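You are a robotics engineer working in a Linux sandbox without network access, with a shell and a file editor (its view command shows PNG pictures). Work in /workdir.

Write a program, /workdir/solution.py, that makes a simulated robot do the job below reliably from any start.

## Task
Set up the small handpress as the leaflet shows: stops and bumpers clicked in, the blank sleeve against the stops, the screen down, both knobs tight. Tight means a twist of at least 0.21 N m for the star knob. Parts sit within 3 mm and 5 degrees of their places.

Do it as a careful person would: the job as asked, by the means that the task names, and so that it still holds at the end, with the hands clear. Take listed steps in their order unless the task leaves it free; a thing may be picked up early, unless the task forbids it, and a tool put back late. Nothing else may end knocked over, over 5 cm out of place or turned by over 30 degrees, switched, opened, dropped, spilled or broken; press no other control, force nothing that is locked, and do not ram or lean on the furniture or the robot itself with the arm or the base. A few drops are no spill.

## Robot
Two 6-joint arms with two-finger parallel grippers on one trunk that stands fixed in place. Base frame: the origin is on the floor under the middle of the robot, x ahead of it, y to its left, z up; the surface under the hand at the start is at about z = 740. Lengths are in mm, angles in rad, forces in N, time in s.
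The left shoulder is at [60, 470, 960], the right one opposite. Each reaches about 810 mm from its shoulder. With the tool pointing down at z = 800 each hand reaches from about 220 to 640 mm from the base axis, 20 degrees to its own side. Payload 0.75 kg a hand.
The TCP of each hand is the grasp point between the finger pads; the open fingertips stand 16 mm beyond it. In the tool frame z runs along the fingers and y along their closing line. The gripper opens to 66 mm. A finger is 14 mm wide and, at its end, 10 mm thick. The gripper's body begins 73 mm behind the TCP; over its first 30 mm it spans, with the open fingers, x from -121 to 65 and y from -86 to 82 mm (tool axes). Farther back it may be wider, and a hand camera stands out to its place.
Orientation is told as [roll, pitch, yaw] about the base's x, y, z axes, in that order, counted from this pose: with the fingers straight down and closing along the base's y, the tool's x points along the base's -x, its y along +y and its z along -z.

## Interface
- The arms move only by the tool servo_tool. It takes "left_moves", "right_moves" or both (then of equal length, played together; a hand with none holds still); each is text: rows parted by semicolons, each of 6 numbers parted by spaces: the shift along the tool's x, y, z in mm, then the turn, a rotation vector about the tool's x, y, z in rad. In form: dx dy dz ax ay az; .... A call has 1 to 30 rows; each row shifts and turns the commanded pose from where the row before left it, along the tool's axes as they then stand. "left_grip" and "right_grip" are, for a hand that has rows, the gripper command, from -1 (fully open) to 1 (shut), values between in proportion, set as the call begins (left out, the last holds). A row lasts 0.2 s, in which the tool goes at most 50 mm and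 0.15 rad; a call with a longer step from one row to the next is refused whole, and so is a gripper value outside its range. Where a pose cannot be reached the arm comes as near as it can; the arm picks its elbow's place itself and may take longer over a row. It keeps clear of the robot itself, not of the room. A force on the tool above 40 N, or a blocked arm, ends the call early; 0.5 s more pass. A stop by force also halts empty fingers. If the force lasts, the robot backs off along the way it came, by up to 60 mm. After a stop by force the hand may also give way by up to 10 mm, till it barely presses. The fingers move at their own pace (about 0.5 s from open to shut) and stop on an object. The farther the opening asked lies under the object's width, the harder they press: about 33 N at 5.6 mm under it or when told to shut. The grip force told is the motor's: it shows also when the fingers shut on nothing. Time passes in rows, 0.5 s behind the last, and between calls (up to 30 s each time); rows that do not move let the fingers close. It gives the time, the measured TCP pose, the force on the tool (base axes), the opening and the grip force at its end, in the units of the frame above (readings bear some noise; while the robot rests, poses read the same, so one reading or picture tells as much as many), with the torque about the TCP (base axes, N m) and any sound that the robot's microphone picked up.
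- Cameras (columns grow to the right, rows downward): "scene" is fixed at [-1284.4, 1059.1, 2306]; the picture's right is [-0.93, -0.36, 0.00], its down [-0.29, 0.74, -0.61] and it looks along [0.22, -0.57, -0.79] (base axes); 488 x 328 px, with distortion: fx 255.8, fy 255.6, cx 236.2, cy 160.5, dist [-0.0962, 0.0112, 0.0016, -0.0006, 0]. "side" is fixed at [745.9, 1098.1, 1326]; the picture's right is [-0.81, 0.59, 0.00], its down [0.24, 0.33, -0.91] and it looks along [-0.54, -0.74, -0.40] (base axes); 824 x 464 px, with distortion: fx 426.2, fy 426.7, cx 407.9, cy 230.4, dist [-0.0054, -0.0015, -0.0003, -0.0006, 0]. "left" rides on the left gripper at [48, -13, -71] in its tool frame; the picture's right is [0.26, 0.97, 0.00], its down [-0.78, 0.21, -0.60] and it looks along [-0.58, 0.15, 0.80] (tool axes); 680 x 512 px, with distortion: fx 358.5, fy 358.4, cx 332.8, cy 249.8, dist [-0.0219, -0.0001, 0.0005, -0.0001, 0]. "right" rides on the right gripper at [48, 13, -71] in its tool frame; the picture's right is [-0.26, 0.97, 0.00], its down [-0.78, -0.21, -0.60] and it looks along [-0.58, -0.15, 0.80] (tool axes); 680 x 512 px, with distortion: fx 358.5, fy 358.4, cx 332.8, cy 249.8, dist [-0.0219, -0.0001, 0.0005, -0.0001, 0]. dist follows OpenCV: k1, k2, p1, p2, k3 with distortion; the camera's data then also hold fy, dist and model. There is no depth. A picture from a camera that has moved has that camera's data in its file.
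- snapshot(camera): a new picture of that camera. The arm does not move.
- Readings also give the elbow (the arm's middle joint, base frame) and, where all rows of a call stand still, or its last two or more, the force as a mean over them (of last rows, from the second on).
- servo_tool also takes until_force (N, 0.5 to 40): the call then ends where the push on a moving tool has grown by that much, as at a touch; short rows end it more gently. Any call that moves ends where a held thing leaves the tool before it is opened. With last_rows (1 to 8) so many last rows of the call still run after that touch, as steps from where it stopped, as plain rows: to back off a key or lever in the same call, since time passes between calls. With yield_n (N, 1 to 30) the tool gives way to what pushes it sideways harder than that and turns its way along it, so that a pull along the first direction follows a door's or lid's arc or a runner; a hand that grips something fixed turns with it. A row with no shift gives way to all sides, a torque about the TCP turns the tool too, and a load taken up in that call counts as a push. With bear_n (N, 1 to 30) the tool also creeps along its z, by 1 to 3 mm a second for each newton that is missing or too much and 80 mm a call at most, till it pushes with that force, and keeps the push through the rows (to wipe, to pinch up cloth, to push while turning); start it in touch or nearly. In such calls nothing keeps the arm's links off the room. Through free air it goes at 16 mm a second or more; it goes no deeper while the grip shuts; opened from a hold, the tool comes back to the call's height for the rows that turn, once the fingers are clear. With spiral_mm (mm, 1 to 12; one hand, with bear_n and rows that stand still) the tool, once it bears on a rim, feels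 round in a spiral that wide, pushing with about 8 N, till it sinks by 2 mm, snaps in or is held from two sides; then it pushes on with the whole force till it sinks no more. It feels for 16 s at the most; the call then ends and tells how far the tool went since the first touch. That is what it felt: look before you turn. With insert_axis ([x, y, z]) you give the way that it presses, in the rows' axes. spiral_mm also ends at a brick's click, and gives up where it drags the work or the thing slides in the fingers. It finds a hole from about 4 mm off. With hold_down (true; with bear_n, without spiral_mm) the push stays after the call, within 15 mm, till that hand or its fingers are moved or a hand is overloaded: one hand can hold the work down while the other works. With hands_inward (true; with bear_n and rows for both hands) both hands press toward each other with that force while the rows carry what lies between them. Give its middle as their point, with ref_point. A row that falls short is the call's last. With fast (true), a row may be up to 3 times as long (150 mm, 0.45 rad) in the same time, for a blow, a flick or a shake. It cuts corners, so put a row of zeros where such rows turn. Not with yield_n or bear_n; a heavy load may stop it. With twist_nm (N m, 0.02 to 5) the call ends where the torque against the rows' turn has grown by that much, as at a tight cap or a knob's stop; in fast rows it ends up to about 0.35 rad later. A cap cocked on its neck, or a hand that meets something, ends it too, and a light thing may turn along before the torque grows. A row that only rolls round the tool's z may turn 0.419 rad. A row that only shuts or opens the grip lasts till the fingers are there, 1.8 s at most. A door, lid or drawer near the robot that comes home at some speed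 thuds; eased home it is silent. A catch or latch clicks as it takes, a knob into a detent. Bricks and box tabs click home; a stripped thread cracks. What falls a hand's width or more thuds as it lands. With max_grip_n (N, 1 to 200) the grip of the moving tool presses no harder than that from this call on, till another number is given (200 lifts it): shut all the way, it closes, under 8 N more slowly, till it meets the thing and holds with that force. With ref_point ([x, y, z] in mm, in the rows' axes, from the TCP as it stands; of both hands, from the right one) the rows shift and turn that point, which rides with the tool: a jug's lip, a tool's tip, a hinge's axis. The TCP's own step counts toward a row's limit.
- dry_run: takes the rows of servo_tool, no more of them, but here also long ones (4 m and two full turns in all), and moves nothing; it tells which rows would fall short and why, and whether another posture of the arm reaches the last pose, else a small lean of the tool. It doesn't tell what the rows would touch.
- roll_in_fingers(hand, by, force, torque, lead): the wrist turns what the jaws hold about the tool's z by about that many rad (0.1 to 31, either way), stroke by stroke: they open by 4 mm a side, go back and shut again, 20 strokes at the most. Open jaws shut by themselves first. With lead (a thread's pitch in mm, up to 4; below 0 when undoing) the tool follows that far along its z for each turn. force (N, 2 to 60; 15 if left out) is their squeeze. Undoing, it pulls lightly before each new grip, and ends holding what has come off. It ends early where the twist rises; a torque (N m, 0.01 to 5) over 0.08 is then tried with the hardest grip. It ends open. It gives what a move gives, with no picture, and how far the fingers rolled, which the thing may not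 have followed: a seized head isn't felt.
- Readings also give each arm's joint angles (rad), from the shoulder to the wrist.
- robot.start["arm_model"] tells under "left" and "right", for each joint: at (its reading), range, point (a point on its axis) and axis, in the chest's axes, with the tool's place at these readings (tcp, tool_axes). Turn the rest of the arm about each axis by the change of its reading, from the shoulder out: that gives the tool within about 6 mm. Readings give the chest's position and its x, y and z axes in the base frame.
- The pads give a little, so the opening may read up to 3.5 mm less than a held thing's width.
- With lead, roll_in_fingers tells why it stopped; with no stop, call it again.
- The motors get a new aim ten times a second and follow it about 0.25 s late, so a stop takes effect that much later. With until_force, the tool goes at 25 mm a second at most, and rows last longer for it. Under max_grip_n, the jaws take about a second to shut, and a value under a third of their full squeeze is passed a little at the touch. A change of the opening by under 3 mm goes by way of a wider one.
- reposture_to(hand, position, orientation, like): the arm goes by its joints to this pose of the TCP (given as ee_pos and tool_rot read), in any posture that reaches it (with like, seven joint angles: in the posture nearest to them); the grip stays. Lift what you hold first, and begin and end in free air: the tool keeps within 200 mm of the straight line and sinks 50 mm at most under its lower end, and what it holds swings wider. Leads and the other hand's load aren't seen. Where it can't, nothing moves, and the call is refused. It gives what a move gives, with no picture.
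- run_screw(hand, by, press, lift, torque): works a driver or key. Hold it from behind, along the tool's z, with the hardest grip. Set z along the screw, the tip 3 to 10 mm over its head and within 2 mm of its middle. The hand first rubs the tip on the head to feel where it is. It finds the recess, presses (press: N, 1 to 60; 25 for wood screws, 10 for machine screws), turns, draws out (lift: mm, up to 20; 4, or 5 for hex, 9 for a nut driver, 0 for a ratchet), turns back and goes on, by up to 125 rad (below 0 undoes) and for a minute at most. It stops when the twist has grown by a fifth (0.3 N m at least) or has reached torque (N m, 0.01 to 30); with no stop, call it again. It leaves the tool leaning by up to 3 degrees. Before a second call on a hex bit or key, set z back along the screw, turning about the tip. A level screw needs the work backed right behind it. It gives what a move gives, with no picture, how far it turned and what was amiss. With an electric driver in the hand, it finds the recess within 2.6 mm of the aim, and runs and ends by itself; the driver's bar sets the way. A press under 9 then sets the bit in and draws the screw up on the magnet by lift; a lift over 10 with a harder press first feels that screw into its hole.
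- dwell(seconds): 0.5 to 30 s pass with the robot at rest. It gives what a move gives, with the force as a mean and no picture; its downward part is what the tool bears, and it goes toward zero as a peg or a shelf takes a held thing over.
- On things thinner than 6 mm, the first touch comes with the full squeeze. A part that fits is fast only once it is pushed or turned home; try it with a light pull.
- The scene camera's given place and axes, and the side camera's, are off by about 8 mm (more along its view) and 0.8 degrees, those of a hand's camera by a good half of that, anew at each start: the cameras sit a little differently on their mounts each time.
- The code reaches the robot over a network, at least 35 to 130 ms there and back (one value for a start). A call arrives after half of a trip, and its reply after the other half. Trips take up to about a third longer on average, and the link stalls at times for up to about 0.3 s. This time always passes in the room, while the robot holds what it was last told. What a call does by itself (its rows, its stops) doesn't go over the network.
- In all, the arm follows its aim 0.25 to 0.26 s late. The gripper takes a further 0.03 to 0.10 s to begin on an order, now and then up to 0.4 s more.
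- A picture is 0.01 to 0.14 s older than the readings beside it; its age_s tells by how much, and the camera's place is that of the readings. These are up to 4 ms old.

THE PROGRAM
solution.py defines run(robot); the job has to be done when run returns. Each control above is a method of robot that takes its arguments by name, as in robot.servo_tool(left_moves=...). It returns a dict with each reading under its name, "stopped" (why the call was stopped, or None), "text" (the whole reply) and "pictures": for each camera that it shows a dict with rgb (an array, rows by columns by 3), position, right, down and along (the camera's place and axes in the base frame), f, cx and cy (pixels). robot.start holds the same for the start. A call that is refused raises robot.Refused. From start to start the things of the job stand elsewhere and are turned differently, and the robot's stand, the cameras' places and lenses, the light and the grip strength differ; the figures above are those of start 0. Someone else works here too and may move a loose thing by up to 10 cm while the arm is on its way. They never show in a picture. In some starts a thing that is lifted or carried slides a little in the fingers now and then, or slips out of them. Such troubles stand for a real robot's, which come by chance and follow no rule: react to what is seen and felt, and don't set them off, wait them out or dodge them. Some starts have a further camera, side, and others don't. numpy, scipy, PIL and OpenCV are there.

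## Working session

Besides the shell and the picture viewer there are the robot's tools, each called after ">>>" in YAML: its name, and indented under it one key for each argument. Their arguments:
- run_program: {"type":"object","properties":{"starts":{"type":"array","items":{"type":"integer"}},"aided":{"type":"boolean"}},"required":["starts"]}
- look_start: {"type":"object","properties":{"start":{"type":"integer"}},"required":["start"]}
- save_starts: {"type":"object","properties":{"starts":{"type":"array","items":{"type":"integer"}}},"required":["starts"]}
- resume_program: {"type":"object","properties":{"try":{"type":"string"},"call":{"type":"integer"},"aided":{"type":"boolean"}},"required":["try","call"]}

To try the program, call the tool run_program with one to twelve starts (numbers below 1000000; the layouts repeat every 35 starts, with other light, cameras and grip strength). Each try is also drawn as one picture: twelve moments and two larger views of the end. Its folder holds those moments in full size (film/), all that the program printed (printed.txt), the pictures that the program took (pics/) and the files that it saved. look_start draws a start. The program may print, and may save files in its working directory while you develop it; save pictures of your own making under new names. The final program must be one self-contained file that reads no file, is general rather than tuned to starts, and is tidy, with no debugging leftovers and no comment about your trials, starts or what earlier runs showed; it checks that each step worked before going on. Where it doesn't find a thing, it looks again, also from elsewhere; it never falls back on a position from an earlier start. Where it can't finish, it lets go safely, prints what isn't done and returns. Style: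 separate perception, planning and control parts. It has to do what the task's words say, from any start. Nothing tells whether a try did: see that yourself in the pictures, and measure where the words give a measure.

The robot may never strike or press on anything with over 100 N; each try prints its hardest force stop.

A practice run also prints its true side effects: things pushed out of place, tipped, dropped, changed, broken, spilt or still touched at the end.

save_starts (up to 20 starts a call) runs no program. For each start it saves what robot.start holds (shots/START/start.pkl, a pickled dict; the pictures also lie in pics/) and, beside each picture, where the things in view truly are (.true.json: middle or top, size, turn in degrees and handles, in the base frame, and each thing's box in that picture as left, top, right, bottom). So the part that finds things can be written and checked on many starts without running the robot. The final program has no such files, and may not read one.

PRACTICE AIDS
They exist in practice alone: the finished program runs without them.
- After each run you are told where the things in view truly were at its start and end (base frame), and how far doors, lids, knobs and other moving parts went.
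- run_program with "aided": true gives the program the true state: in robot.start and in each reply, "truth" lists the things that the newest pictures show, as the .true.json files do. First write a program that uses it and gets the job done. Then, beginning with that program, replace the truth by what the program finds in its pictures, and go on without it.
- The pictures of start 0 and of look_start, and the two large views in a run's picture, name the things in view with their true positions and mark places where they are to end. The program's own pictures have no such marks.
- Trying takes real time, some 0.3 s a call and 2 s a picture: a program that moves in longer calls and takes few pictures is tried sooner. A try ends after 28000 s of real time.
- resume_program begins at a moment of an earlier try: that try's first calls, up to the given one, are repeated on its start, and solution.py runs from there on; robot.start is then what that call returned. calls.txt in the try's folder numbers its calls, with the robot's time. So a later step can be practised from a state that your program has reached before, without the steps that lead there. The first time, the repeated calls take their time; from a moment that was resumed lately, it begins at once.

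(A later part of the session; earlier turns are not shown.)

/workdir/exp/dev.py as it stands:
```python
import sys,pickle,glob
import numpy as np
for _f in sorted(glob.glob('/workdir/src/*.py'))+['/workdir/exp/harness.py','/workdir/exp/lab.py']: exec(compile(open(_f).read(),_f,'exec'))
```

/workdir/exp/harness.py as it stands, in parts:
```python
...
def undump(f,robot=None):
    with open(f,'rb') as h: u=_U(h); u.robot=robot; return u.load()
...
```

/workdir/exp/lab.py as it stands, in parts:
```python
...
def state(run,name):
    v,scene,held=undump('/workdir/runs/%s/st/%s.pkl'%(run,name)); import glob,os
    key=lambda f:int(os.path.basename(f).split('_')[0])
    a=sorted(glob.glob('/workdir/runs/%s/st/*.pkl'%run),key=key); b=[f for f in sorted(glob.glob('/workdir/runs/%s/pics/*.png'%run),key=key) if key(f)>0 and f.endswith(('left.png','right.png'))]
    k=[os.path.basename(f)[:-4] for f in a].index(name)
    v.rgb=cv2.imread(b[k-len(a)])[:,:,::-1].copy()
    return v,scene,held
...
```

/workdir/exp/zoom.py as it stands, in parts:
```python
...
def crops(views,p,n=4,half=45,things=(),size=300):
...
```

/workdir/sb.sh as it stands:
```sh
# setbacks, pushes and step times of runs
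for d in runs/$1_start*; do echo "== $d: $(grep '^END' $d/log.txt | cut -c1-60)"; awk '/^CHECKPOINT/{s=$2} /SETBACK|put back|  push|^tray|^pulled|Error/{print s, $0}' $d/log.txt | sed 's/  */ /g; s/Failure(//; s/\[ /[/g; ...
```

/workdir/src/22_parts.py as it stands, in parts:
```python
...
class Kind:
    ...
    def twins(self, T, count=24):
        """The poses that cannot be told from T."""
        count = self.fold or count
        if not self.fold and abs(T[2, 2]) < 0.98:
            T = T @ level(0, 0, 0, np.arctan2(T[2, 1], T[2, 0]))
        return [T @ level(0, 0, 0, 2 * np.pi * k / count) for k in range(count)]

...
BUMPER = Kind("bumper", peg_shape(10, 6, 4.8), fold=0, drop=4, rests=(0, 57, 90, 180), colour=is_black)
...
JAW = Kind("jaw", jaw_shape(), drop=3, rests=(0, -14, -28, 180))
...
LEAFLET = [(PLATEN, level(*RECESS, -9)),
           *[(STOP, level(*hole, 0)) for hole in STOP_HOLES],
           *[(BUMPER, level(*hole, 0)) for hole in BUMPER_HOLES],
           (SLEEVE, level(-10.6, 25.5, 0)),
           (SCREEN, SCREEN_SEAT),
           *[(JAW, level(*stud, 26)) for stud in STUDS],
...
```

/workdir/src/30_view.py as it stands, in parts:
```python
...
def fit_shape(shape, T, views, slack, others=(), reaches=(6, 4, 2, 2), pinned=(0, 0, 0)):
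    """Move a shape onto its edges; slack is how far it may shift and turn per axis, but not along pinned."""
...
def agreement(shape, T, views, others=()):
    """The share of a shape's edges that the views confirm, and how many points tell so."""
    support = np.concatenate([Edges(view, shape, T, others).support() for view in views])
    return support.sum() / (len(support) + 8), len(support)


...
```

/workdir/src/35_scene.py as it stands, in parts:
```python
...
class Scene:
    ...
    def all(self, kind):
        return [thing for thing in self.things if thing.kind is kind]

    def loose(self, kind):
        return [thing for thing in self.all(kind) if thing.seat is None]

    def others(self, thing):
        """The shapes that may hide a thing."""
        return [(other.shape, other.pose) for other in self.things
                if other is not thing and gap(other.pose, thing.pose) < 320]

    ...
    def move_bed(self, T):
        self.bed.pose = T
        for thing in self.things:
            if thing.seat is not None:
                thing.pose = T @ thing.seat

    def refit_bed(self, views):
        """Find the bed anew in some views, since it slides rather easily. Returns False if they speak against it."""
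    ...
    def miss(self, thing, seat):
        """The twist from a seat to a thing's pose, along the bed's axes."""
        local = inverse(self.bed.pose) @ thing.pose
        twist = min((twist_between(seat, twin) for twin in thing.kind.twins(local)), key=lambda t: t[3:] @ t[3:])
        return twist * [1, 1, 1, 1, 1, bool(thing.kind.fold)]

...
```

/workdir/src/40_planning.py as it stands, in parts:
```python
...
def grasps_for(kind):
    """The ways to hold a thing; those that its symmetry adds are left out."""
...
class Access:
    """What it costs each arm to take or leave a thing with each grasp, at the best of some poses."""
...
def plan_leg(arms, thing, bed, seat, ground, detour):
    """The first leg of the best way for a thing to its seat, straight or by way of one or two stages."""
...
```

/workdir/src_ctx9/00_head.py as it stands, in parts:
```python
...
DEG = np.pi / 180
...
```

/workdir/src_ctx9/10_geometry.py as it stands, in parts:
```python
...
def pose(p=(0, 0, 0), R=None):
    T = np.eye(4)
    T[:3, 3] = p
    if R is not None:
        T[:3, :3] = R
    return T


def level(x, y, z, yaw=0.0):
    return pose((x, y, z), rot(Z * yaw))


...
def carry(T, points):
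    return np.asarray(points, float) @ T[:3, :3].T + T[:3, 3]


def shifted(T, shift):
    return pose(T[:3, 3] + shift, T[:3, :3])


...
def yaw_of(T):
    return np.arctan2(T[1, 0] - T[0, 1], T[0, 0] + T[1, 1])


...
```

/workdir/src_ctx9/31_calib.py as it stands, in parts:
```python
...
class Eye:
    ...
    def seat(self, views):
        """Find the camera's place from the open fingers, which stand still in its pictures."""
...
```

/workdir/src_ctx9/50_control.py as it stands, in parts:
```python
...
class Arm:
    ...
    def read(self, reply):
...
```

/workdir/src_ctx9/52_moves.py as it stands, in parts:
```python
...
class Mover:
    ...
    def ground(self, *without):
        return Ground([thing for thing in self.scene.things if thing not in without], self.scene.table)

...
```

```bash
cd /workdir; bash sb.sh 053; for s in 70 71 77 81 86 88 93 99; do echo $s; grep "miss jaw" runs/053_start$s/log.txt; done
```

```text
== runs/053_start70: END 13 t 2017.4 peak MB 358.108 cpu 230.276976543
s0 pulled 27 [-28.95 0.18 -0.75] [-20.81 2.19 0.81]
s0 pulled 9 [-11.9 0.73 -1.02] [-25.84 3.29 0.72]
s2 SETBACK 'the stop does not go in') t 267 188 
s2 put back [335.37 -257.15 771.15]
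s7 SETBACK 'the screen does not go on the studs') t 818 522 
s7 put back [455.9 431.67 785.84]
s7 SETBACK 'the screen has slid in the fingers') t 888 559 
s7 put back [456.07 430.31 786.33]
s9 SETBACK 'the jaw does not go in') t 1156 738 
s11 SETBACK 'the knob is not where it was') t 1558 936 
  (+1 repeats)
== runs/053_start71: END 13 t 1572.4 peak MB 442.788 cpu 210.610243451
s0 pulled 41 [-45.78 1.42 -1.13] [-38.35 2.83 0.67]
s0 SETBACK 'the platen is not where it was') t 93 60 
s8 put back [449.53 -80.3 811.67]
s8 SETBACK 'the jaw does not come down on the screen') t 744 492 
s8 put back [447.02 -80.27 812.51]
== runs/053_start77: END 13 t 1530.1 peak MB 393.48 cpu 175.077733239
s0 pulled 41 [-43.65 1.74 -0.34] [-36.25 2.02 -0.27]
s0 SETBACK 'the platen does not go into the recess') t 118 79 
s9 tray [-41. 0. 0.] [-38.18 -1.25 0.97] [-36.42 -3.17 0.21]
== runs/053_start81: END 13 t 1623.4 peak MB 451.304 cpu 228.505859461
s0 pulled 41 [-44.76 -1.98 -2.31] [-34.74 2.21 0.09]
s11 SETBACK 'the knob does not get tight') t 1485 834 
== runs/053_start82: END 5 t 1234.1 peak MB 393.624 cpu 233.956540876
s0 pulled 41 [-45.38 0.97 -1.59] [-34.91 -2.37 -0.18]
s5 tray [-41. 0. 0.] [-39.68 -0.15 -0.32] [-38.29 -1.06 0.07]
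s5 tray [-0. -13. 0.] [4.4 -23.68 0.27] [-33.98 -24.19 0.24]
s5 tray [-0. 21. 0.] [-0.76 20.12 -0.1] [-34.32 -3.61 0.33]
s5 tray [-0. -18. 0.] [4.49 -27.38 0.16] [-29.66 -30.89 0.39]
s5 tray [-0. 30. 0.] [-0.76 27.6 0.11] [-30.55 -3.05 0.47]
s5 tray [-9.97 4.65 0.] [-8.72 3.17 -0.24] [-38.86 0.22 0.52]
s5 tray [-0. -13. 0.] [5.52 -30.21 0.12] [-33.39 -28.98 0.55]
s5 tray [-0. 34. 0.] [-0.37 33.26 0.26] [-33.8 4.37 0.68]
s5 tray [-0. -27. 0.] [0.86 -29.82 -0.06] [-32.63 -25.99 0.7]
s5 tray [-0. 28. 0.] [-2.26 27.58 0.29] [-34.57 2.06 0.74]
s5 tray [-0. -24. 0.] [2.94 -21.74 0.01] [-31.92 -19.63 0.77]
s5 tray [-7.71 9.19 0.] [-6.52 11.04 -0.05] [-36.84 -8.37 0.84]
s5 tray [-0. 13. 0.] [-3.48 16.54 -0.03] [-40.73 8.05 0.87]
s5 SETBACK 'the bumper cannot be grasped so that it fits') t 767 566 
s5 tray [-0. -12. 0.] [2.24 -10.92 0.04] [-37.29 -2.51 0.91]
s5 tray [-0. -14. 0.] [3.79 -27.84 0.36] [-33.63 -30.61 0.93]
s5 tray [-0. 34. 0.] [-0.58 34.59 0.21] [-33.7 3.76 0.94]
s5 tray [-0. -27. 0.] [-0.03 -27.92 -0.06] [-34. -24.37 0.97]
s5 tray [-0. 26. 0.] [-2.62 24.33 0.28] [-36.55 0.08 0.99]
s5 tray [-0. -18. 0.] [3.12 -17.37 0.15] [-32.8 -17.32 1.09]
s5 tray [-7.07 8.43 0.] [-4.6 7.95 -0.13] [-37.6 -9.09 1.13]
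s5 tray [-0. 14. 0.] [-3.31 15.1 -0.12] [-40.32 6.04 1.14]
s5 tray [-0. -13. 0.] [2.34 -12.06 -0.26] [-38.53 -6.13 1.11]
s5 SETBACK 'the bumper lies where no hand can get at it') t 1036 776 
  (+10 repeats)
== runs/053_start86: END 13 t 2364.4 peak MB 442.104 cpu 276.551322725
s0 pulled 41 [-45.17 -2.4 -2.68] [-34.53 -1.38 1.1]
s1 SETBACK 'the stop does not go in') t 217 143 
s1 put back [342.58 -163.26 763.21]
s1 SETBACK "a pose is out of the right arm's reach") t 356 224 
s1 SETBACK 'the stop is not where it was') t 397 247 
s3 SETBACK 'the stop is not where it was') t 588 366 
s7 SETBACK 'the screen sticks on the studs') t 942 590 
s7 SETBACK 'the screen does not go on the studs') t 1055 655 
s7 put back [508.55 319.31 783.27]
s9 tray [-41. 0. 0.] [-39.01 0.83 0.79] [-38.64 0.17 0.19]
s9 SETBACK 'the jaw does not go in') t 1412 877 
s11 SETBACK 'the knob does not get tight') t 2222 1247 
  (+1 repeats)
== runs/053_start88: END 12 t 2620.9 peak MB 471.66 cpu 582.089904858
s0 pulled 41 [-45.12 -0.11 -1.61] [-36.05 -2.5 0.03]
s2 SETBACK 'the stop is not where it was') t 205 132 
s3 SETBACK 'the fingers missed the stop') t 292 192 
s3 SETBACK 'the stop is not where it was') t 448 295 
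s9 SETBACK 'the jaw is not where it was') t 862 569 
s12 tray [-41. 0. 0.] [-39.56 -0.16 -0.12] [-35.91 0.2 0.12]
s12 SETBACK 'the squeegee cannot be handed over') t 1610 913 
s12 put back [645.85 -333.46 830.73]
s12 SETBACK 'the squeegee is not to be found') t 1715 981 
  (+11 repeats)
== runs/053_start93: END 13 t 1665.8 peak MB 408.972 cpu 208.616785687
s0 pulled 8 [-10.28 0.94 -1.88] [-2.25 0.57 0.17]
s1 SETBACK 'the stop is not where it was') t 134 88 
s4 SETBACK 'the bumper does not go in') t 458 288 
s6 SETBACK 'the fingers lost their hold') t 609 377 
s9 tray [-41. 0. 0.] [-39.61 0.42 -0.16] [-39.75 -0.21 0.02]
== runs/053_start99: END 13 t 1552.2 peak MB 423.332 cpu 174.540555016
s0 pulled 41 [-42.92 -1.38 -1.75] [-35.14 0.02 0.55]
s9 SETBACK 'the jaw does not go in') t 768 532 
70
  miss jaw [-0.47  0.84  0.06  0.06  0.02  0.66]
  miss jaw [-0.82 -1.3   0.99  0.01 -0.09  0.62]
71
  miss jaw [ 0.74 -0.65  0.32 -0.03 -0.01  1.23]
  miss jaw [ 0.1  -0.81 -0.06  0.05 -0.07 -0.35]
77
  miss jaw [-1.59  0.76 -0.21 -0.07  0.06 -0.78]
  miss jaw [-0.61 -0.3   0.04  0.55  0.19  0.11]
81
  miss jaw [-0.31  0.23 -0.05  0.1  -0.03  2.  ]
  miss jaw [-0.6  -0.23  0.65  0.5   1.41  0.35]
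86
  miss jaw [ 0.94  0.41 -0.03  0.14  0.05  0.94]
  miss jaw [-0.68 -0.7   0.37 -0.   -0.05 -1.18]
88
  miss jaw [-0.07 -0.6   0.66  0.03  0.02  0.21]
  miss jaw [-195.13  284.96  -44.51   -5.81   -9.83  -52.77]
  miss jaw [ 0.4  -0.36  0.22 -0.2   1.55 -0.27]
93
  miss jaw [-0.53  0.61 -0.19  0.14  0.02  0.86]
  miss jaw [-0.27  0.56 -0.27  0.    0.01  0.06]
99
  miss jaw [-0.54  0.63 -0.04 -0.74  0.77  0.33]
  miss jaw [-0.02  0.57  0.09  0.06 -0.05  0.66]
```

```bash
cd /workdir; sed -n '/CHECKPOINT s10/,$p' runs/053_start86/log.txt | sed 's/  */ /g; s/\[ /[/g; s/ \]/]/g' | awk '/stroke [0-9]/{n++; last=$0; if($0~/torque/) print "(" n ") " $0; next} {if(n){print "  (" n " strokes) " last; n=0} print}' | cut -c1-150
```

```text
CHECKPOINT s10 914 1473.2
leg knob [375.14 -259.83 749.2] 3.5 staged t 1473
 reach knob right tilt 0 61.5 [0.02 0.92 -0.02 -0.05 0.05 -0.42] 0.65 0.66
 inhand [-0.01 -0.33 -0.05 -0.25 -0.36 -0.3] 0.67 open 30.4
leg knob [380.45 -256.12 783.29] 3.3 held staged t 1487
 inhand [-0.05 -0.04 0.01 -0.01 -0.17 0.26] 0.72 open 30.4
 bed [0.52 0.03 -0.74 0.08 0.01 -0.09] 0.62
 set [0.87 0.75 -0.1 0.21 0.09 0.3]
leg knob [384.16 -40.87 796.73] 1.2 t 1499
 reach knob left tilt 30 61.5 [0.62 -0.84 0.11 0. -0. -0.06] 0.72 0.42
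 inhand [-1.54 0.05 -0.85 -0.11 -0.21 0.35] 0.48 open 29.7
leg knob [385.91 -40.85 823.28] 0.8 held t 1518
 inhand [0.06 -0.01 0.01 0.2 -0.2 0.01] 0.56 open 29.7
 bed [-0.34 -0.72 0.25 0.02 -0. -0.02] 0.46
 stud [0.82 0.49 0.01 -0.09 -0.1 0.74] 0.58
 tap 0 1 [0. 0.] [-0.77 -0.91] [-0.68 0.04 -1.49] [-0.56 -0.06 -1.48]
 tied? [-0.24 0.11 -0.18]
 found knob left 0 [-1.02 -0.34 -2.03] 0.00 [0.72 -0.06 -0.69]
 bed [0.67 0.41 -0.27 -0.2 -0.03 0.05] 0.67
 recognise knob 0.73 [0.69 0.43 -1.27 0.21 0.26 0.58]
 miss knob [0.05 -0.46 5.6 -0.42 0.78 0.]
 reach knob left tilt 45 61.5 [-0.83 -0.35 0.06 0.02 -0.08 0.21] 0.70 0.49
 strokes 45.0 115.0
(20)  stroke 4 [583.66 81.54 804.59] stopped in row 3 (left hand): the torque grew by the amount asked; the commanded pose is now the measured one
(21)  stroke 28 [583.57 81.5 804.59] stopped in row 28 (left hand): the torque grew by the amount asked; the commanded pose is now the measured one
(22)  stroke 1 [583.67 82.08 804.59] stopped in row 3 (left hand): the torque grew by the amount asked; the commanded pose is now the measured one
  (22 strokes)  stroke 1 [583.67 82.08 804.59] stopped in row 3 (left hand): the torque grew by the amount asked; the commanded pose is now the measur
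 bed [0.54 0.13 0.11 0. -0. 0.] 0.67
 recognise knob 0.81 [0.34 0.49 -0.31 -0.18 -0.05 8.86]
 miss knob [0.37 -0.33 -0.42 0. -0.02 0.]
CHECKPOINT s11 1070 1840.2
leg knob [366.85 -313.68 749.7] 2.4 t 1840
 reach knob right tilt 45 61.5 [-0.96 2.84 0.14 0.08 -0. 0.64] 0.63 0.47
 inhand [1.07 -0.4 -0.99 -0.08 -0.88 0.04] 0.43 open 29.8
leg knob [364.14 -313.28 780.22] 1.1 held t 1860
 inhand [0.11 -0.12 0.06 0.18 -0.12 -0.24] 0.54 open 29.8
 bed [-0.13 -0.08 0.13 0.18 0.03 0.33] 0.27
 stud [-1.03 3.61 0.01 0.15 -0.19 -0.63] 0.46
 tap 0 7 [0. 0.] [-1.93 -0.24] [-2.39 -0.66 -0.18] [-2.27 -0.34 -0.15]
 tied? [-8.32 8.41 -0.46]
 tap 1 2 [0.25 0.] [-0.11 1.22] [-0.35 1.3 -0.06] [-0.34 1.11 -0.13]
 tied? [0.03 -0.2 -0.04]
 found knob right 1 [1.31 -2. -2.11] -0.15 [0.45 0.75 -0.49]
 bed [-1.28 1.11 0.16 0.18 0.03 0.21] 0.72
 recognise knob 0.71 [-2.43 0.81 -0.89 -0.01 0.01 -1.89]
 miss knob [0.36 0.43 5.7 0. -1.28 0.]
 reach knob right tilt 50 61.5 [-0.11 4.59 0.15 0.04 -0.04 3.01] 0.58 0.29
 strokes 50.0 80.0
(26)  stroke 31 [574.39 -25.21 805.22] stopped in row 6 (right hand): the torque grew by the amount asked; the commanded pose is now the measured one
(27)  stroke 16 [574.1 -25.07 805.17] stopped in row 17 (right hand): the torque grew by the amount asked; the commanded pose is now the measured one
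(28)  stroke 17 [574.08 -25.17 805.13] stopped in row 17 (right hand): the torque grew by the amount asked; the commanded pose is now the measured one
  (28 strokes)  stroke 17 [574.08 -25.17 805.13] stopped in row 17 (right hand): the torque grew by the amount asked; the commanded pose is now the me
 bed [-0.22 -0.1 -0.12 -0. 0.02 0.31] 0.06
 recognise knob 0.64 [-0.75 -2.54 0.43 -0. 0. 36.38]
 miss knob [-13.36 -15.63 0.53 -0. 0.02 0.]
SETBACK Failure('the knob does not get tight') t 2222 1247 
 recognise bed 0.18 [-2.64 -1.77 -2.54 0. 0.04 0.14]
 search bed 0.75 [435. -3. 772.] t1 y-1
 bed [0.19 -0.56 -0.03 -0.34 -0.01 0.1] 0.82
 bed [0.54 -0.84 -0.65 0.3 -0.03 0.1] 0.52
 recognise knob 0.74 [1.07 -2.04 -0.51 -0. -0. 58.78]
 miss knob [0.04 0.6 -0.46 0.04 0.04 0.]
 reach knob right tilt 45 61.5 [-1.61 5.74 0.2 0.11 -0.02 0.62] 0.59 0.47
 strokes 45.0 90.0
(1)  stroke 10 [572.98 -24.07 805.5] stopped in row 3 (right hand): the torque grew by the amount asked; the commanded pose is now the measured one
(2)  stroke 1 [573.58 -24.32 805.5] stopped in row 3 (right hand): the torque grew by the amount asked; the commanded pose is now the measured one
(3)  stroke 1 [573.49 -24.28 805.5] stopped in row 3 (right hand): the torque grew by the amount asked; the commanded pose is now the measured one
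  (3 strokes)  stroke 1 [573.49 -24.28 805.5] stopped in row 3 (right hand): the torque grew by the amount asked; the commanded pose is now the measur
 bed [-1.93 1.87 0.68 -0.03 -0. 0.11] 0.68
 recognise knob 0.66 [-1.01 -4.66 0.03 -0.04 -0.05 37.16]
 miss knob [0.03 -0.74 -0.67 0.05 -0. -0.]
CHECKPOINT s12 1296 2303.1
leg squeegee [562.48 -294.04 752.44] 0.5 t 2303
 reach squeegee right tilt -5 48.0 [1.01 0.9 -0.04 0.08 -0.19 0.83] 0.57 0.34
 inhand [-1.92 -0.12 -1.18 -0.18 -2.58 0.01] 0.65 open 17.1
leg squeegee [559.93 -290.93 783.26] 0.2 held t 2317
 inhand [-1.45 0.23 0.71 0.7 -1.22 -0.76] 0.51 open 17.1
 bed [0.16 -0.65 -0.85 0.06 0.01 -0.41] 0.76
 bed [0.64 -0.99 0.86 0.07 0.03 0.08] 0.68
 anchor [0.17 -0.05 0.97 -0.11 -0.03 -0.06]
 anchor [-0.14 0.75 -0.24 -0.04 -0.02 -0.07]
 watched 2 [-1.79 -1.08 -1.69 -0.07 2.39 -0.01] 0.58
 tap 0 1 [0.25 4.5] [1.62 4.18] [2.92 5.56 0.24] [3.1 5.92 0.22]
 tap 1 2 [0. 0.] [-0.66 -0.96] [-0.2 -0.07 -1.16] [-0.57 0.6 -6.63]
 found squeegee right 1 [-0.57 0.6 -6.63] 0.22 [0.25 -0.06 -0.97]
 squeegee left 0.6448304157313487
 bed [-1.1 1.47 -1.55 -0.05 -0.08 -0.13] 0.86
 recognise squeegee 0.73 [-0.61 0.98 -2.75 0. 0.03 -0.68]
 miss squeegee [1.17 0.47 -0.53 -0.23 -0.71 -0.04]
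END 13 t 2364.4 peak MB 442.104 cpu 276.551322725
```

```bash
cd /workdir; export OMP_NUM_THREADS=1 OPENBLAS_NUM_THREADS=1; cat > exp/jy.py <<'EOF'
exec(open('/workdir/exp/dev.py').read())
import os,re
log=lambda *a:None
for run in sys.argv[1:]:
    L=open('/workdir/runs/%s/log.txt'%run).read(); cp={m[0]:int(m[1]) for m in re.findall(r'CHECKPOINT (s\d+) (\d+)',L)}
    print(run,{k:v for k,v in cp.items() if int(k[1:])>8})
    for f in sorted(glob.glob('/workdir/runs/%s/st/*.pkl'%run),key=lambda f:int(os.path.basename(f).split('_')[0])):
        nm=os.path.basename(f)[:-4]
        if int(nm.split('_')[0])<cp['s10']-3: continue
        v,S,h=state(run,nm); S.refit_bed([v]); out=''
        for t in sorted(S.all(JAW),key=lambda t:-t.seat[1,3]):
            fits=[fit_shape(t.shape,t.pose@level(0,0,0,a*DEG),[v],(2,2,.5,.01,.01,.1),S.others(t),(5,3,2,2)) for a in (-4,0,4)]
            (sc,n),T=max(((agreement(t.shape,T,[v],S.others(t)),T) for T in fits),key=lambda p:p[0][0]); t.pose=T
            out+=' | %5.1f (%.2f %d)'%(S.miss(t,t.seat)[5]/DEG,sc,n) if sc>.45 and n>30 else ' |'+' '*16
        if out.strip(' |'): print(nm,out)
EOF
python3 exp/jy.py 053_start86 053_start81
```

```text
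053_start86 {'s9': 775, 's10': 914, 's11': 1070, 's12': 1296}Traceback (most recent call last):
  File "/workdir/exp/jy.py", line 11, in <module>
    for t in sorted(S.all(JAW),key=lambda t:-t.seat[1,3]):
             ~~~~~~^^^^^^^^^^^^^^^^^^^^^^^^^^^^^^^^^^^^^^
  File "/workdir/exp/jy.py", line 11, in <lambda>
    for t in sorted(S.all(JAW),key=lambda t:-t.seat[1,3]):
                                             ~~~~~~^^^^^
TypeError: 'NoneType' object is not subscriptable
```

```bash
cd /workdir; export OMP_NUM_THREADS=1 OPENBLAS_NUM_THREADS=1; sed -i "s/<cp\['s10'\]-3/<=cp['s10']/" exp/jy.py; python3 exp/jy.py 053_start86 053_start81 053_start70
```

```text
053_start86 {'s9': 775, 's10': 914, 's11': 1070, 's12': 1296}
916_right  |                 |  -1.7 (0.73 72)
951_left  |   0.8 (0.72 67) |  -0.6 (0.68 61)
963_left  |   0.8 (0.73 67) |  -0.6 (0.69 96)
965_left  |   0.9 (0.80 47) |  -1.1 (0.71 64)
967_left  |   1.0 (0.72 83) |                
1068_left  |   5.3 (0.68 56) |  -1.0 (0.73 84)
1070_left  |   5.3 (0.74 61) |  -1.2 (0.75 64)
1087_right  |   5.3 (0.56 50) |                
1114_right  |   5.2 (0.57 37) |  -1.2 (0.76 59)
1116_right  |   4.5 (0.68 80) |  -1.1 (0.75 70)
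1118_right  |   4.9 (0.58 55) |  -1.0 (0.71 87)
1245_right  |  13.5 (0.45 31) |                
1262_left  |   3.9 (0.70 50) |  -1.0 (0.67 61)
1264_left  |                 |   0.1 (0.72 61)
1269_right  |   5.3 (0.51 39) |                
1294_right  |   5.5 (0.68 42) |  -0.0 (0.68 61)
1296_right  |   5.0 (0.70 80) |  -0.5 (0.76 67)
1298_right  |   3.7 (0.67 37) |  -0.1 (0.68 67)
1331_right  |   5.5 (0.69 62) |   0.6 (0.79 64)
1333_right  |   3.5 (0.66 34) |                
053_start81 {'s9': 470, 's10': 523, 's11': 678, 's12': 877}
535_right  |   1.1 (0.61 37) |   0.7 (0.74 34)
557_left  |   0.1 (0.74 61) |  -0.1 (0.76 61)
569_left  |   0.1 (0.68 85) |   0.7 (0.69 98)
571_left  |   0.5 (0.76 50) |  -0.3 (0.69 44)
573_left  |   0.1 (0.72 85) |                
575_left  |  -0.5 (0.58 38) |                
676_left  |   4.6 (0.73 56) |   0.3 (0.73 82)
678_left  |   4.5 (0.70 55) |   0.1 (0.72 36)
709_right  |   4.4 (0.60 48) |   0.1 (0.77 55)
711_right  |   4.1 (0.69 71) |   0.2 (0.71 65)
713_right  |   4.0 (0.69 45) |   0.3 (0.78 66)
715_right  |   4.6 (0.70 39) |                
849_right  |   4.1 (0.61 47) |   2.9 (0.73 47)
851_right  |   4.0 (0.68 81) |   2.8 (0.74 55)
853_right  |   4.1 (0.64 48) |   2.9 (0.76 70)
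855_right  |   4.7 (0.74 48) |   2.5 (0.68 37)
875_right  |   4.2 (0.67 47) |   2.7 (0.74 47)
877_right  |   4.0 (0.68 81) |   2.8 (0.74 57)
879_right  |  -0.1 (0.55 32) |   3.0 (0.74 68)
914_right  |   3.8 (0.71 78) |   3.3 (0.69 73)
916_right  |   0.2 (0.62 48) |                
053_start70 {'s9': 671, 's10': 770, 's11': 933, 's12': 1113}
783_right  |  -1.0 (0.74 56) |   0.1 (0.73 51)
845_left  |  -0.5 (0.63 60) |   0.9 (0.70 84)
847_left  |  -0.2 (0.74 47) |   0.2 (0.72 46)
849_left  |  -0.3 (0.75 81) |                
851_left  |  -0.1 (0.74 52) |                
931_left  |  -0.3 (0.59 55) |   0.7 (0.75 81)
933_left  |  -0.1 (0.79 46) |   0.0 (0.69 39)
942_left  |  -0.6 (0.72 40) |                
944_left  |                 |   0.3 (0.78 66)
951_right  |  -1.6 (0.66 67) |   0.2 (0.71 79)
985_right  |  -1.0 (0.67 46) |   0.6 (0.78 68)
987_right  |  -1.3 (0.64 80) |   0.6 (0.72 80)
989_right  |  -1.7 (0.66 41) |   0.3 (0.70 67)
991_right  |  -1.3 (0.70 47) |                
1111_right  |  -0.9 (0.66 42) |   1.4 (0.68 67)
1113_right  |  -0.9 (0.63 80) |   1.4 (0.69 80)
1115_right  |                 |  -1.0 (0.63 81)
1176_right  |   0.0 (0.70 62) |   1.0 (0.72 66)
1178_right  |  -1.0 (0.72 50) |                
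```

```bash
cd /workdir; export OMP_NUM_THREADS=1 OPENBLAS_NUM_THREADS=1; cat > /tmp/j2.py <<'EOF'
exec(open('/workdir/exp/zoom.py').read())
log=lambda *a:None
rows=[]
for run,names in (('053_start86',('963_left','965_left','1068_left','1070_left')),('053_start81',('569_left','571_left','676_left','678_left')),('053_start81',('709_right','711_right','851_right','877_right'))):
    r=[]
    for nm in names:
        v,S,h=state(run,nm); S.refit_bed([v]); p=carry(S.bed.pose,(139,73 if 'left' in nm else -23,34)); r.append(crops([v],p,1,42,size=330))
    rows.append(np.hstack(r))
cv2.imwrite('v/a.png',np.vstack(rows))
EOF
python3 /tmp/j2.py
```

```text
(no output)
```

View /workdir/v/a.png

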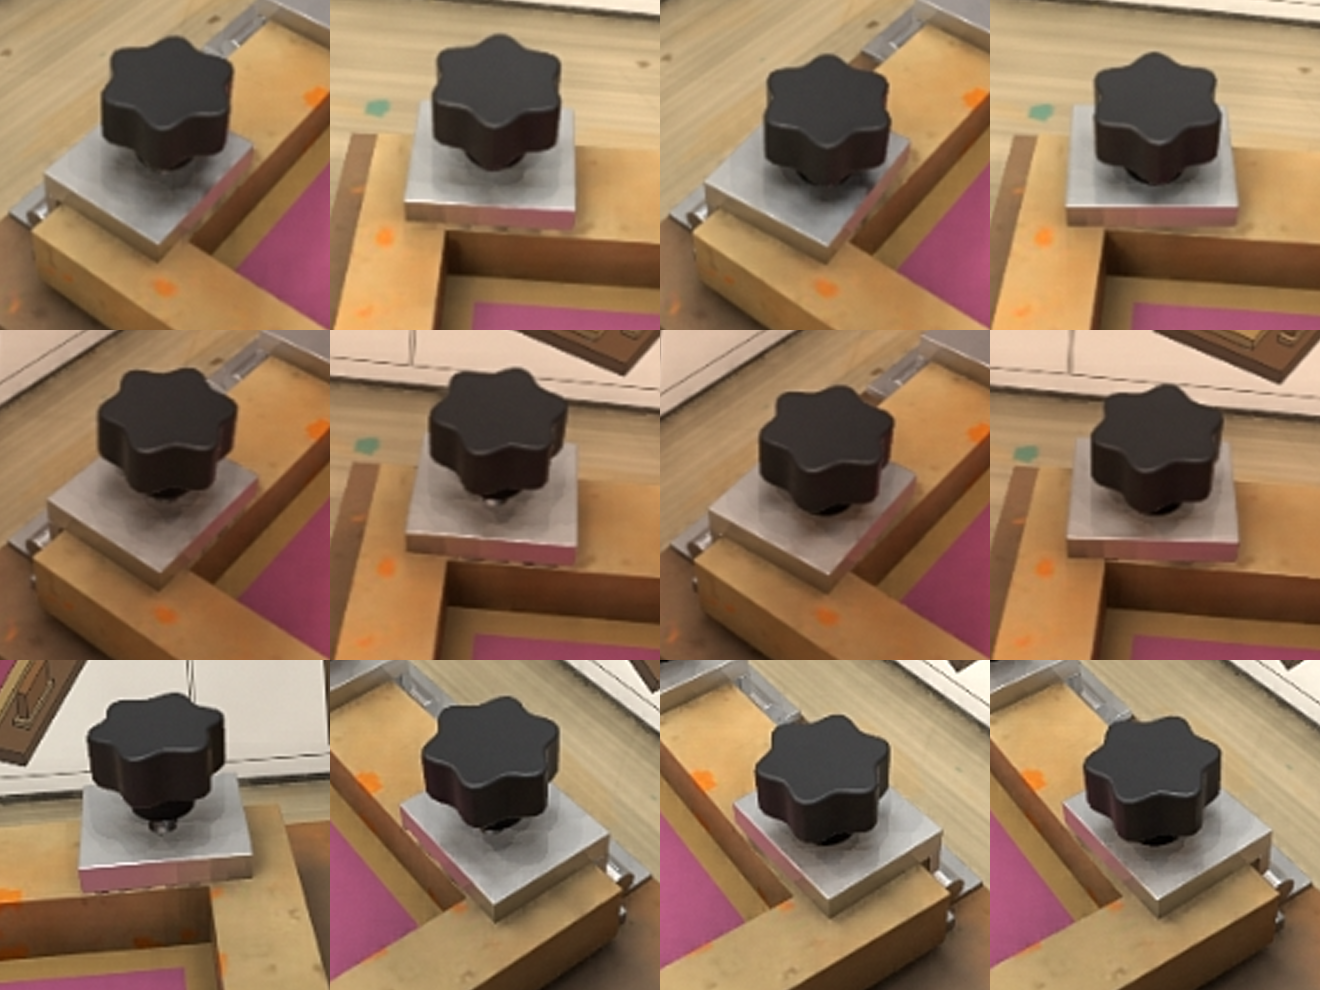

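```bash
cd /workdir; ls runs/053_start86 | grep -v jpg; sed -n '1055,1066p' runs/053_start86/calls.txt | cut -c1-250; grep -E "^10(5[5-9]|6[0-6]) " runs/053_start86/trace.txt | cut -c1-330
```

```text
calls.txt
film
film.png
log.txt
pics
printed.txt
s0.pkl
s1.pkl
s10.pkl
s11.pkl
s12.pkl
s2.pkl
s3.pkl
s4.pkl
s5.pkl
s6.pkl
s7.pkl
s8.pkl
s9.pkl
solution.py
st
trace.txt
1055 1811.2 s reposture_to
1056 1812.9 s servo_tool
1057 1814.4 s servo_tool
1058 1824.6 s servo_tool
1059 1825.6 s servo_tool
1060 1826.5 s reposture_to
1061 1828.3 s servo_tool
1062 1829.4 s servo_tool
1063 1830.5 s servo_tool
1064 1831.6 s servo_tool
1065 1832.4 s reposture_to
1066 1833.8 s servo_tool
1056 l  5 q  0.78  0.85  1.22 -0.89  0.62  1.30 | dq  -73.5 -187.4  386.5  -36.6 -483.9 -227.8 | lag   -1.5  -37.6   -7.3   -2.6    0.7   -9.3 | sag   -1.9  -17.3  -21.2   -3.7   -2.0   -2.3 | play    0.1   14.5    5.8    1.8    3.6    0.5 | []
1057 l  1 q  0.78  0.85  1.22 -0.89  0.62  1.29 | dq   -3.1   -1.1    1.7    1.2    1.2   -6.6 | lag    1.6  -36.4   -9.0   -3.8   -0.5   -2.7 | sag   -1.8  -19.0  -18.8   -3.7   -0.1   -4.3 | play    0.1   15.2    6.7    1.8    2.8    1.3 | []
1058 l 51 q  0.64  0.78  1.35  0.09  0.28 -0.08 | dq -135.4  -66.9  135.3  984.9 -339.7 -1366.7 | lag -132.0   67.8 -173.3  755.3  380.4 -1165.4 | sag   -1.8  -19.0  -18.8   -3.7   -0.1   -4.3 | play    0.1   15.2    6.7    1.8    2.8    1.3 | ['stopped in row 28 (left hand): the torque grew by the amount asked; the commanded po
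1059 l  1 q  0.64  0.78  1.35  0.08  0.28 -0.06 | dq   -0.0   -0.5   -0.6  -17.8    0.5   20.8 | lag   -1.7  -18.6  -18.2   14.1   -0.6  -25.0 | sag   -1.8  -19.0  -18.8   -3.7   -0.1   -4.3 | play    0.1   15.2    6.7    1.8    2.8    1.3 | []
1061 l  5 q  0.78  0.84  1.22 -0.90  0.63  1.29 | dq  135.7   64.1 -133.1 -962.2  344.8 1338.1 | lag    1.9   -6.0  -17.7    2.4    3.0   -3.6 | sag   -1.8  -19.0  -18.8   -3.7   -0.1   -4.3 | play    0.1   15.2    6.7    1.8    2.8    1.3 | []
1062 l  1 q  0.78  0.84  1.22 -0.90  0.63  1.28 | dq    0.8    0.9   -2.6    5.2    0.9   -5.8 | lag    1.1   -6.9  -15.1   -2.8    2.1    2.2 | sag   -0.7  -19.7  -16.4   -1.3   -0.0   -4.4 | play    0.5   14.9    5.8    0.8    2.8    1.2 | []
1063 l 50 q  0.78  0.83  1.23 -0.90  0.61  1.29 | dq   -4.6   -9.8   19.0   -5.1  -22.4    3.6 | lag -263.2   11.3  -49.3 1751.8   57.4 -2531.5 | sag   -0.7  -19.7  -16.4   -1.3   -0.0   -4.4 | play    0.5   14.9    5.8    0.8    2.8    1.2 | ['stopped in row 3 (left hand): the torque grew by the amount asked; the commanded pose
1064 l  1 q  0.78  0.83  1.23 -0.90  0.61  1.29 | dq    0.7    0.5   -2.3   -1.5    6.8   -0.4 | lag   -1.3  -20.2  -14.1    0.2   -6.8   -4.0 | sag   -0.7  -19.7  -16.4   -1.3   -0.0   -4.4 | play    0.5   14.9    5.8    0.8    2.8    1.2 | []
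1066 l  4 q  0.78  0.78  1.21 -0.82  0.67  1.19 | dq   -0.2  -52.0  -19.4   76.0   47.8  -90.9 | lag   -0.5  -42.8  -12.8    6.8   -1.4  -12.9 | sag   -0.7  -19.7  -16.4   -1.3   -0.0   -4.4 | play    0.5   14.9    5.8    0.8    2.8    1.2 | []
```

```bash
cd /workdir; export OMP_NUM_THREADS=1 OPENBLAS_NUM_THREADS=1; cat > /tmp/b1.py <<'EOF'
exec(open('/workdir/exp/dev.py').read())
J=undump('/workdir/runs/053_start82/s5.pkl'); S=J.scene; A=J.rig.arms; t=S.loose(BUMPER)[0]; seat=LEAFLET[5][1]
print(S.bed.place,yaw_of(S.bed.pose)/DEG,t.place,(S.bed.pose@seat)[:3,3],[a.eye.offsets for a in A])
for d in (0,3,6,10,15,20):
    S.move_bed(shifted(S.bed.pose,-X*(d-globals().get('d0',0)))); d0=d; g=J.mover.ground(t)
    L=Access(A,grasps_for(BUMPER),BUMPER.twins(S.bed.pose@seat),g,4); T=Access(A,grasps_for(BUMPER),BUMPER.twins(t.pose),g,1)
    p=(S.bed.pose@seat)[:3,3]
    print(d,[round(np.linalg.norm((p-a.chain.shoulder)[:2])) for a in A],L.costs.min(1),T.costs.min(1),[(a,round(grasps_for(BUMPER)[k].tilt/DEG)) for a,k in zip(*np.nonzero(np.isfinite(L.costs)))],plan_leg(A,t,S.bed.pose,seat,g,2).cost)
EOF
python3 /tmp/b1.py; sed -n '/CHECKPOINT s12/,$p' runs/053_start88/log.txt | head -30 | cut -c1-170
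```

```text
[489.31 -36.25 771.59] -177.3325850417782 [ 561.91 -282.63  763.65] [641.33   9.87 771.41] [array([ 0.  , -0.  , -0.  ,  0.03, -0.05, -0.01]), array([-0.01, -0.  , -0.  , -0.  ,  0.01, -0.  ])]
0 [741, 754] [inf inf] [ inf 0.18] [] inf
3 [739, 751] [2.13  inf] [ inf 0.18] [(np.int64(0), 45)] 7.310570607797633
6 [737, 749] [1.41  inf] [ inf 0.18] [(np.int64(0), 45), (np.int64(0), 45), (np.int64(0), 50), (np.int64(0), 50)] 6.096741383479083
10 [733, 746] [1.2  1.59] [ inf 0.18] [(np.int64(0), 45), (np.int64(0), 45), (np.int64(0), 50), (np.int64(0), 50), (np.int64(1), 50)] 4.143656830999754
15 [730, 742] [1.07 1.37] [ inf 0.18] [(np.int64(0), 45), (np.int64(0), 45), (np.int64(0), 50), (np.int64(0), 50), (np.int64(1), 50), (np.int64(1), 50)] 3.8105007331902474
20 [726, 738] [1.   1.27] [ inf 0.18] [(np.int64(0), 40), (np.int64(0), 40), (np.int64(0), 45), (np.int64(0), 45), (np.int64(0), 50), (np.int64(0), 50), (np.int64(1), 50), (np.int64(1), 50)] 3.6713222145174838
CHECKPOINT s12 871 1551.9
leg squeegee [ 684.76 -292.85  750.71] inf   t 1552
  recognise squeegee 0.69 [ 2.18 -1.1  -0.81  0.02 -0.01  0.11]
leg squeegee [ 686.93 -293.95  749.9 ] inf   t 1563
  reach tray right tilt 5 50.0 [ 2.26  0.4   0.12  0.21 -0.08 -0.07] 0.63 0.59
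   drag [-8.12 -1.01  0.07] [-3.95  0.3  -0.02]
   drag [-15.53  -1.3    0.09] [-4.19  0.69 -0.05]
   drag [-22.16  -1.27   0.05] [-4.74  1.07 -0.06]
   drag [-29.58  -0.75  -0.02] [-4.97  1.3  -0.06]
   drag [-36.35  -0.14  -0.11] [-5.    1.34 -0.02]
   drag [-39.36   0.04  -0.12] [-4.92  1.33  0.01]
  recognise tray 0.70 [ 1.39 -0.04  0.41 -0.09 -0.01 -0.8 ]
tray [-41.   0.   0.] [-39.56  -0.16  -0.12] [-35.91   0.2    0.12]
  recognise squeegee 0.74 [ 0.59  1.2   0.61  0.01 -0.03 -0.1 ]
leg squeegee [ 649.53 -294.74  750.14] 9.2   t 1594
  reach squeegee right tilt 55 48.0 [ 0.08 -0.4  -0.13 -0.01  0.05  0.21] 0.51 0.44
  inhand [1.15 0.16 0.78 0.05 3.02 0.42] 0.38 open 17.4
leg squeegee [ 645.13 -295.95  771.09] 3.8 held  t 1610
SETBACK Failure('the squeegee cannot be handed over') t 1610 913 
  recognise bed 0.67 [-0.37 -0.04 -0.04  0.08 -0.08 -0.03]
  bed [-0.34 -0.12  0.45  0.01 -0.    0.03] 0.89
leg squeegee [ 294.17 -457.16  934.1 ] 3.8 held  t 1627
SETBACK Failure('the squeegee cannot be handed over') t 1627 922 
  recognise bed 0.66 [ 0.57  0.18 -0.68 -0.04 -0.11 -0.02]
  bed [-0.41 -0.02  0.3  -0.04  0.02  0.05] 0.86
  put back [ 645.85 -333.46  830.73]
  recognise squeegee 0.15 [ 2.47 -1.36  0.15  0.   -0.01 -1.92]
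  search squeegee 0.29 [ 549. -281.  742.] t3 y90 0.17 [ 544. -263.  752.] t0 y88
  search squeegee 0.26 [523.  46. 774.] t0 y178 0.20 [ 615. -298.  750.] t0 y89
SETBACK Failure('the squeegee is not to be found') t 1715 981 
```

```bash
cd /workdir; cz(){ sed 's/  */ /g; s/\[ /[/g; s/ \]/]/g' | cut -c1-${W:-140}; }; for k in stop bumper jaw squeegee; do grep -h "found $k" runs/053_*/log.txt | awk '{print $4}' | sort | uniq -c | tr '\n' ' '; echo $k; done; for s in 70 86 93 99; do echo "== $s"; grep -B11 "does not go in" runs/053_start$s/log.txt | grep -v "^leg" | cz; done
```

```text
     24 1       1 2       1 3       1 5 stop
     16 1       1 2 bumper
      2 0      10 1       4 2       1 3 jaw
      5 1       1 3       1 6 squeegee
== 70
 inhand [0.03 0.19 0.06 -0.07 6.61 0.09] 0.40 open 20.4
 inhand [0.02 0.08 0.02 -0. -0.15 0.01] 0.49 open 20.4
 bed [-1.19 -3.16 -0.31 0.12 0.02 -0.95] 0.15
 tap 0 1 [-4.5 0.] [-3.09 0.12] [-3.76 0.93 -0.05] [-3.35 1.4 -0.11]
 tap 1 3 [0. 0.] [-0.24 -0.43] [0.05 -0.5 0.21]
 tap 2 1 [0.25 0.75] [0.79 0.54] [0.03 1.18 -0.44] [0.01 1.5 -0.62]
 tap 3 1 [-1. 0.] [-0.87 0.16] [-0.72 -0.14 -0.11]
 tap 4 1 [1. -1.] [1. -1.31] [0.65 -2.03 0.52] [0.6 -2.22 0.34]
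 tap 5 1 [1.5 0.75] [1.62 -0.27] [1.1 -0.69 0.12] [1.23 -0.59 0.11]
 tap 6 4 [-1.25 -1.25] [-0.73 -0.02] [-0.21 -0.13 0.11] [0.06 -0.3 0.3]
SETBACK Failure('the stop does not go in') t 267 188 
--
 bed [-0.03 -0.04 0.11 -0.13 0.04 0.] 0.80
 inhand [0.01 0.02 -0. 0.04 -0.2 -0.05] 0.48 open 20.4
 bed [-1.82 -2.89 0.02 0.15 -0.02 -0.65] 0.21
 tap 0 1 [-4.5 0.] [-2.64 0.15] [-2.95 0.09 -0.49] [-2.64 0.22 -0.49]
 tap 1 1 [0. 0.25] [0.88 -0.26] [0.65 -0.82 -0.24] [0.75 -0.69 -0.34]
 tap 2 1 [-0.5 0.5] [-0.57 -0.34] [-0.69 -0.93 -0.18] [-0.7 -1.31 -0.08]
 tap 3 2 [0. 1.] [0.7 1.16] [0.31 0.31 -0.18] [0.64 0. -0.1]
 tap 4 2 [-0.75 1.25] [-0.87 1.11] [-1.19 -0.03 -0.3] [-1.17 -0.11 -0.42]
 tap 5 1 [1.75 0.75] [1.6 1.12] [1.2 -0.48 0.18] [1.31 -0.6 0.08]
 tap 6 0 [-0.5 1.75] [1.45 -1.01] [1.36 -2.2 -0.02] [1.49 -2.34 -0.24]
SETBACK Failure('the stop does not go in') t 338 229 
--
 inhand [-0.07 0.01 -0.07 0.21 -1.28 0.52] 0.75 open 40.7
 inhand [0.13 0.01 0.04 0.23 0.21 0.23] 0.71 open 40.8
 bed [0.8 -0.84 0.84 -0.09 -0.11 0.61] 0.63
 tap 0 1 [-0.25 4.5] [-0.49 3.] [-1.24 3.49 -0.7] [-1.04 3.56 -0.7]
 tap 1 1 [0.5 0.] [0.28 0.35] [0.55 0.34 -0.9] [0.39 0.17 -0.79]
 tap 2 0 [0.5 -0.75] [0.44 -0.03] [0.23 -0.21 -0.89] [0.18 -0.43 -0.88]
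 tap 3 2 [1.5 -0.75] [1.24 -0.34] [0.94 0.34 -0.9] [1.34 0.51 -1.09]
 tap 4 3 [-1. 0.] [0.19 0.36] [-1.15 1.1 -0.69] [-1.13 1.04 -0.8]
 tap 5 2 [-0.75 -1.] [-0.2 -0.43] [-1.9 -0.01 -0.88] [-1.57 0.26 -0.88]
 tap 6 1 [0.75 -1.75] [0.39 -2.11] [0.19 -1.21 -1.] [0.9 -0.65 -1.]
SETBACK Failure('the jaw does not go in') t 1156 738 
== 86
 inhand [-1.45 -0.09 -0.87 0.01 -0.02 -0.03] 0.32 open 20.2
 inhand [0.05 -0.12 0.02 0.03 -0.05 -0.12] 0.36 open 20.2
 bed [-0.74 0.2 -0.38 0.25 0.12 0.14] 0.53
 tap 0 4 [-3.25 3.] [-3.03 4.1] [-2.36 2.84 -0.98] [-2.47 2.68 -0.9]
 tap 1 3 [0.25 0.25] [1.21 -0.12] [2.15 -1.65 -0.65] [4.15 -3.29 -0.92]
 tap 2 3 [-0.25 0.5] [0.85 1.66] [0.59 0.6 1.43] [-0.12 -0.99 -1.42]
 tap 3 2 [-0.75 0.75] [-0.91 0.75] [-0.25 1.17 3.84] [-2.33 -1.12 1.43]
 tap 4 1 [2. 0.75] [1. 0.62] [1.27 0.97 3.84] [-0.98 -0.68 1.61]
 tap 5 1 [2.5 0.5] [1.8 1.39] [1.32 1. 0.53] [1.57 -1.16 -0.3]
 tap 6 1 [-0.5 2.25] [-0.84 2.37] [-1.15 2.3 1.95] [-0.61 2.12 3.36]
SETBACK Failure('the stop does not go in') t 217 143 
--
 bed [-0.02 0.02 0.05 -0.14 -0.05 -0.] 0.81
 inhand [-0.16 -0.14 -0.11 0.09 0.01 -0.3] 0.39 open 20.2
 bed [-0.15 2.06 -1.29 0.08 0.05 -0.06] 0.82
 tap 0 1 [-3.25 3.] [-1.95 2.21] [-2.08 2.62 -0.36] [-2.27 3.03 -0.28]
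 tap 1 1 [0. 0.] [0.56 0.64] [0.06 -0.19 -1.73] [0.53 0.05 -1.26]
 tap 2 0 [-0.5 0.5] [-0.02 -0.21] [0.02 -0.21 -1.63] [0.12 -0.11 -2.97]
 tap 3 2 [1.5 1.25] [1.67 1.71] [0.81 1.09 -3.21] [0.42 0.76 -4.17]
 tap 4 1 [2.25 0.25] [3.37 0.72] [3.31 1.03 -0.02] [2.95 0.74 -0.05]
 tap 5 1 [1.5 -1.] [1.82 0.43] [0.35 0.01 -1.33] [-0.21 0.05 -3.84]
 tap 6 1 [0.5 2.5] [1.91 3.13] [1.14 2.85 -0.47] [1.16 2.82 -0.6]
SETBACK Failure('the stop does not go in') t 299 189 
--
 inhand [0.14 -0.2 0.04 -0.16 -0.8 0.36] 0.58 open 40.6
 inhand [-0.06 -0.15 -0.02 -0.14 0.86 0.1] 0.65 open 40.6
 bed [-1.03 0.6 0.84 -0.09 -0.07 -0.41] 0.38
 tap 0 1 [-0.25 4.5] [1.11 4.54] [1.73 5.49 0.91] [1.56 5.91 1.03]
 tap 1 1 [-0.75 0.] [-1.1 0.75] [-1.1 0.95 0.54] [-0.93 1.13 0.69]
 tap 2 1 [-0.25 -0.25] [-0.26 0.04] [-0.62 -0.25 0.69] [-0.45 -0.03 0.71]
 tap 3 4 [0.5 -0.5] [-0.94 -0.92] [-1.61 -1.92 0.78] [-1.64 -2.39 0.65]
 tap 4 1 [0.75 0.] [1.03 -0.29] [0.74 1. 0.63] [1.08 1.57 0.74]
 tap 5 2 [-2. 0.] [-2.23 -0.29] [-3.09 -0.9 0.88] [-3.2 -1.24 0.91]
 tap 6 3 [0.25 -1.25] [-0.29 -1.82] [-0.26 -1.21 0.69] [0.05 -0.57 0.66]
SETBACK Failure('the jaw does not go in') t 1412 877 
== 93
 inhand [-0.48 -0.09 -0.25 0.06 0.1 -0.19] 0.52 open 18.5
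 inhand [0. -0.01 -0. 0.03 0.05 -0.11] 0.43 open 18.5
 bed [-1.2 -0.39 -1.51 0.12 0.03 0.13] 0.69
 tap 0 1 [-4. 2.25] [-3.89 2.11] [-4.02 1.36 -0.61] [-3.92 1.28 -0.61]
 tap 1 1 [0.25 0.25] [-0.37 0.36] [0.09 -0.13 -0.93] [0.1 -0.2 -0.84]
 tap 2 2 [1. 0.75] [0.73 1.24] [0.92 0.29 -1.53] [0.98 0.5 -1.72]
 tap 3 0 [-0.5 -0.75] [0.57 0.38] [0.48 -0.74 -0.92] [0.59 -0.79 -0.85]
 tap 4 1 [-1.25 0.5] [-0.6 -0.68] [-0.3 -1.21 -0.84] [-0.25 -1.37 -0.82]
 tap 5 1 [-1. 1.5] [-0.58 1.39] [-1.2 1.62 -0.89] [0.81 0.41 -1.59]
 tap 6 2 [2.25 0.5] [2.63 0.66] [1.51 0.48 -1.31] [1.04 0.67 -1.59]
SETBACK Failure('the bumper does not go in') t 458 288 
== 99
 inhand [-0.96 0.41 -0.61 -0.03 -0.03 -0.16] 0.75 open 40.9
 inhand [0.04 0. 0.02 -0.19 -0.04 -0.17] 0.74 open 40.9
 bed [0.84 -1.4 0.07 0.09 -0.02 0.43] 0.47
 tap 0 1 [0. 4.5] [0.5 4.2] [0.78 4.07 1.12]
 tap 1 2 [-0.75 0.] [-1.11 -0.44] [-1.09 -0.74 1.3] [-0.72 -1.12 1.28]
 tap 2 1 [-0.25 0.5] [0.34 -0.31] [0.5 -0.61 1.31] [0.68 -0.84 1.4]
 tap 3 3 [-1. 0.75] [-0.46 1.84] [-0.65 1.43 1.28] [-0.31 1.04 1.27]
 tap 4 1 [-2. 0.25] [-2.01 1.4] [-3.24 0.87 1.33] [-2.97 0.64 1.25]
 tap 5 1 [-1.75 -0.25] [-1.81 -0.08] [-2.37 -0.2 1.18] [-2.51 -0.04 1.24]
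 tap 6 1 [0.75 0.5] [0.29 1.55] [-0.26 0.83 1.23] [-0.13 0.7 1.18]
SETBACK Failure('the jaw does not go in') t 768 532 
```

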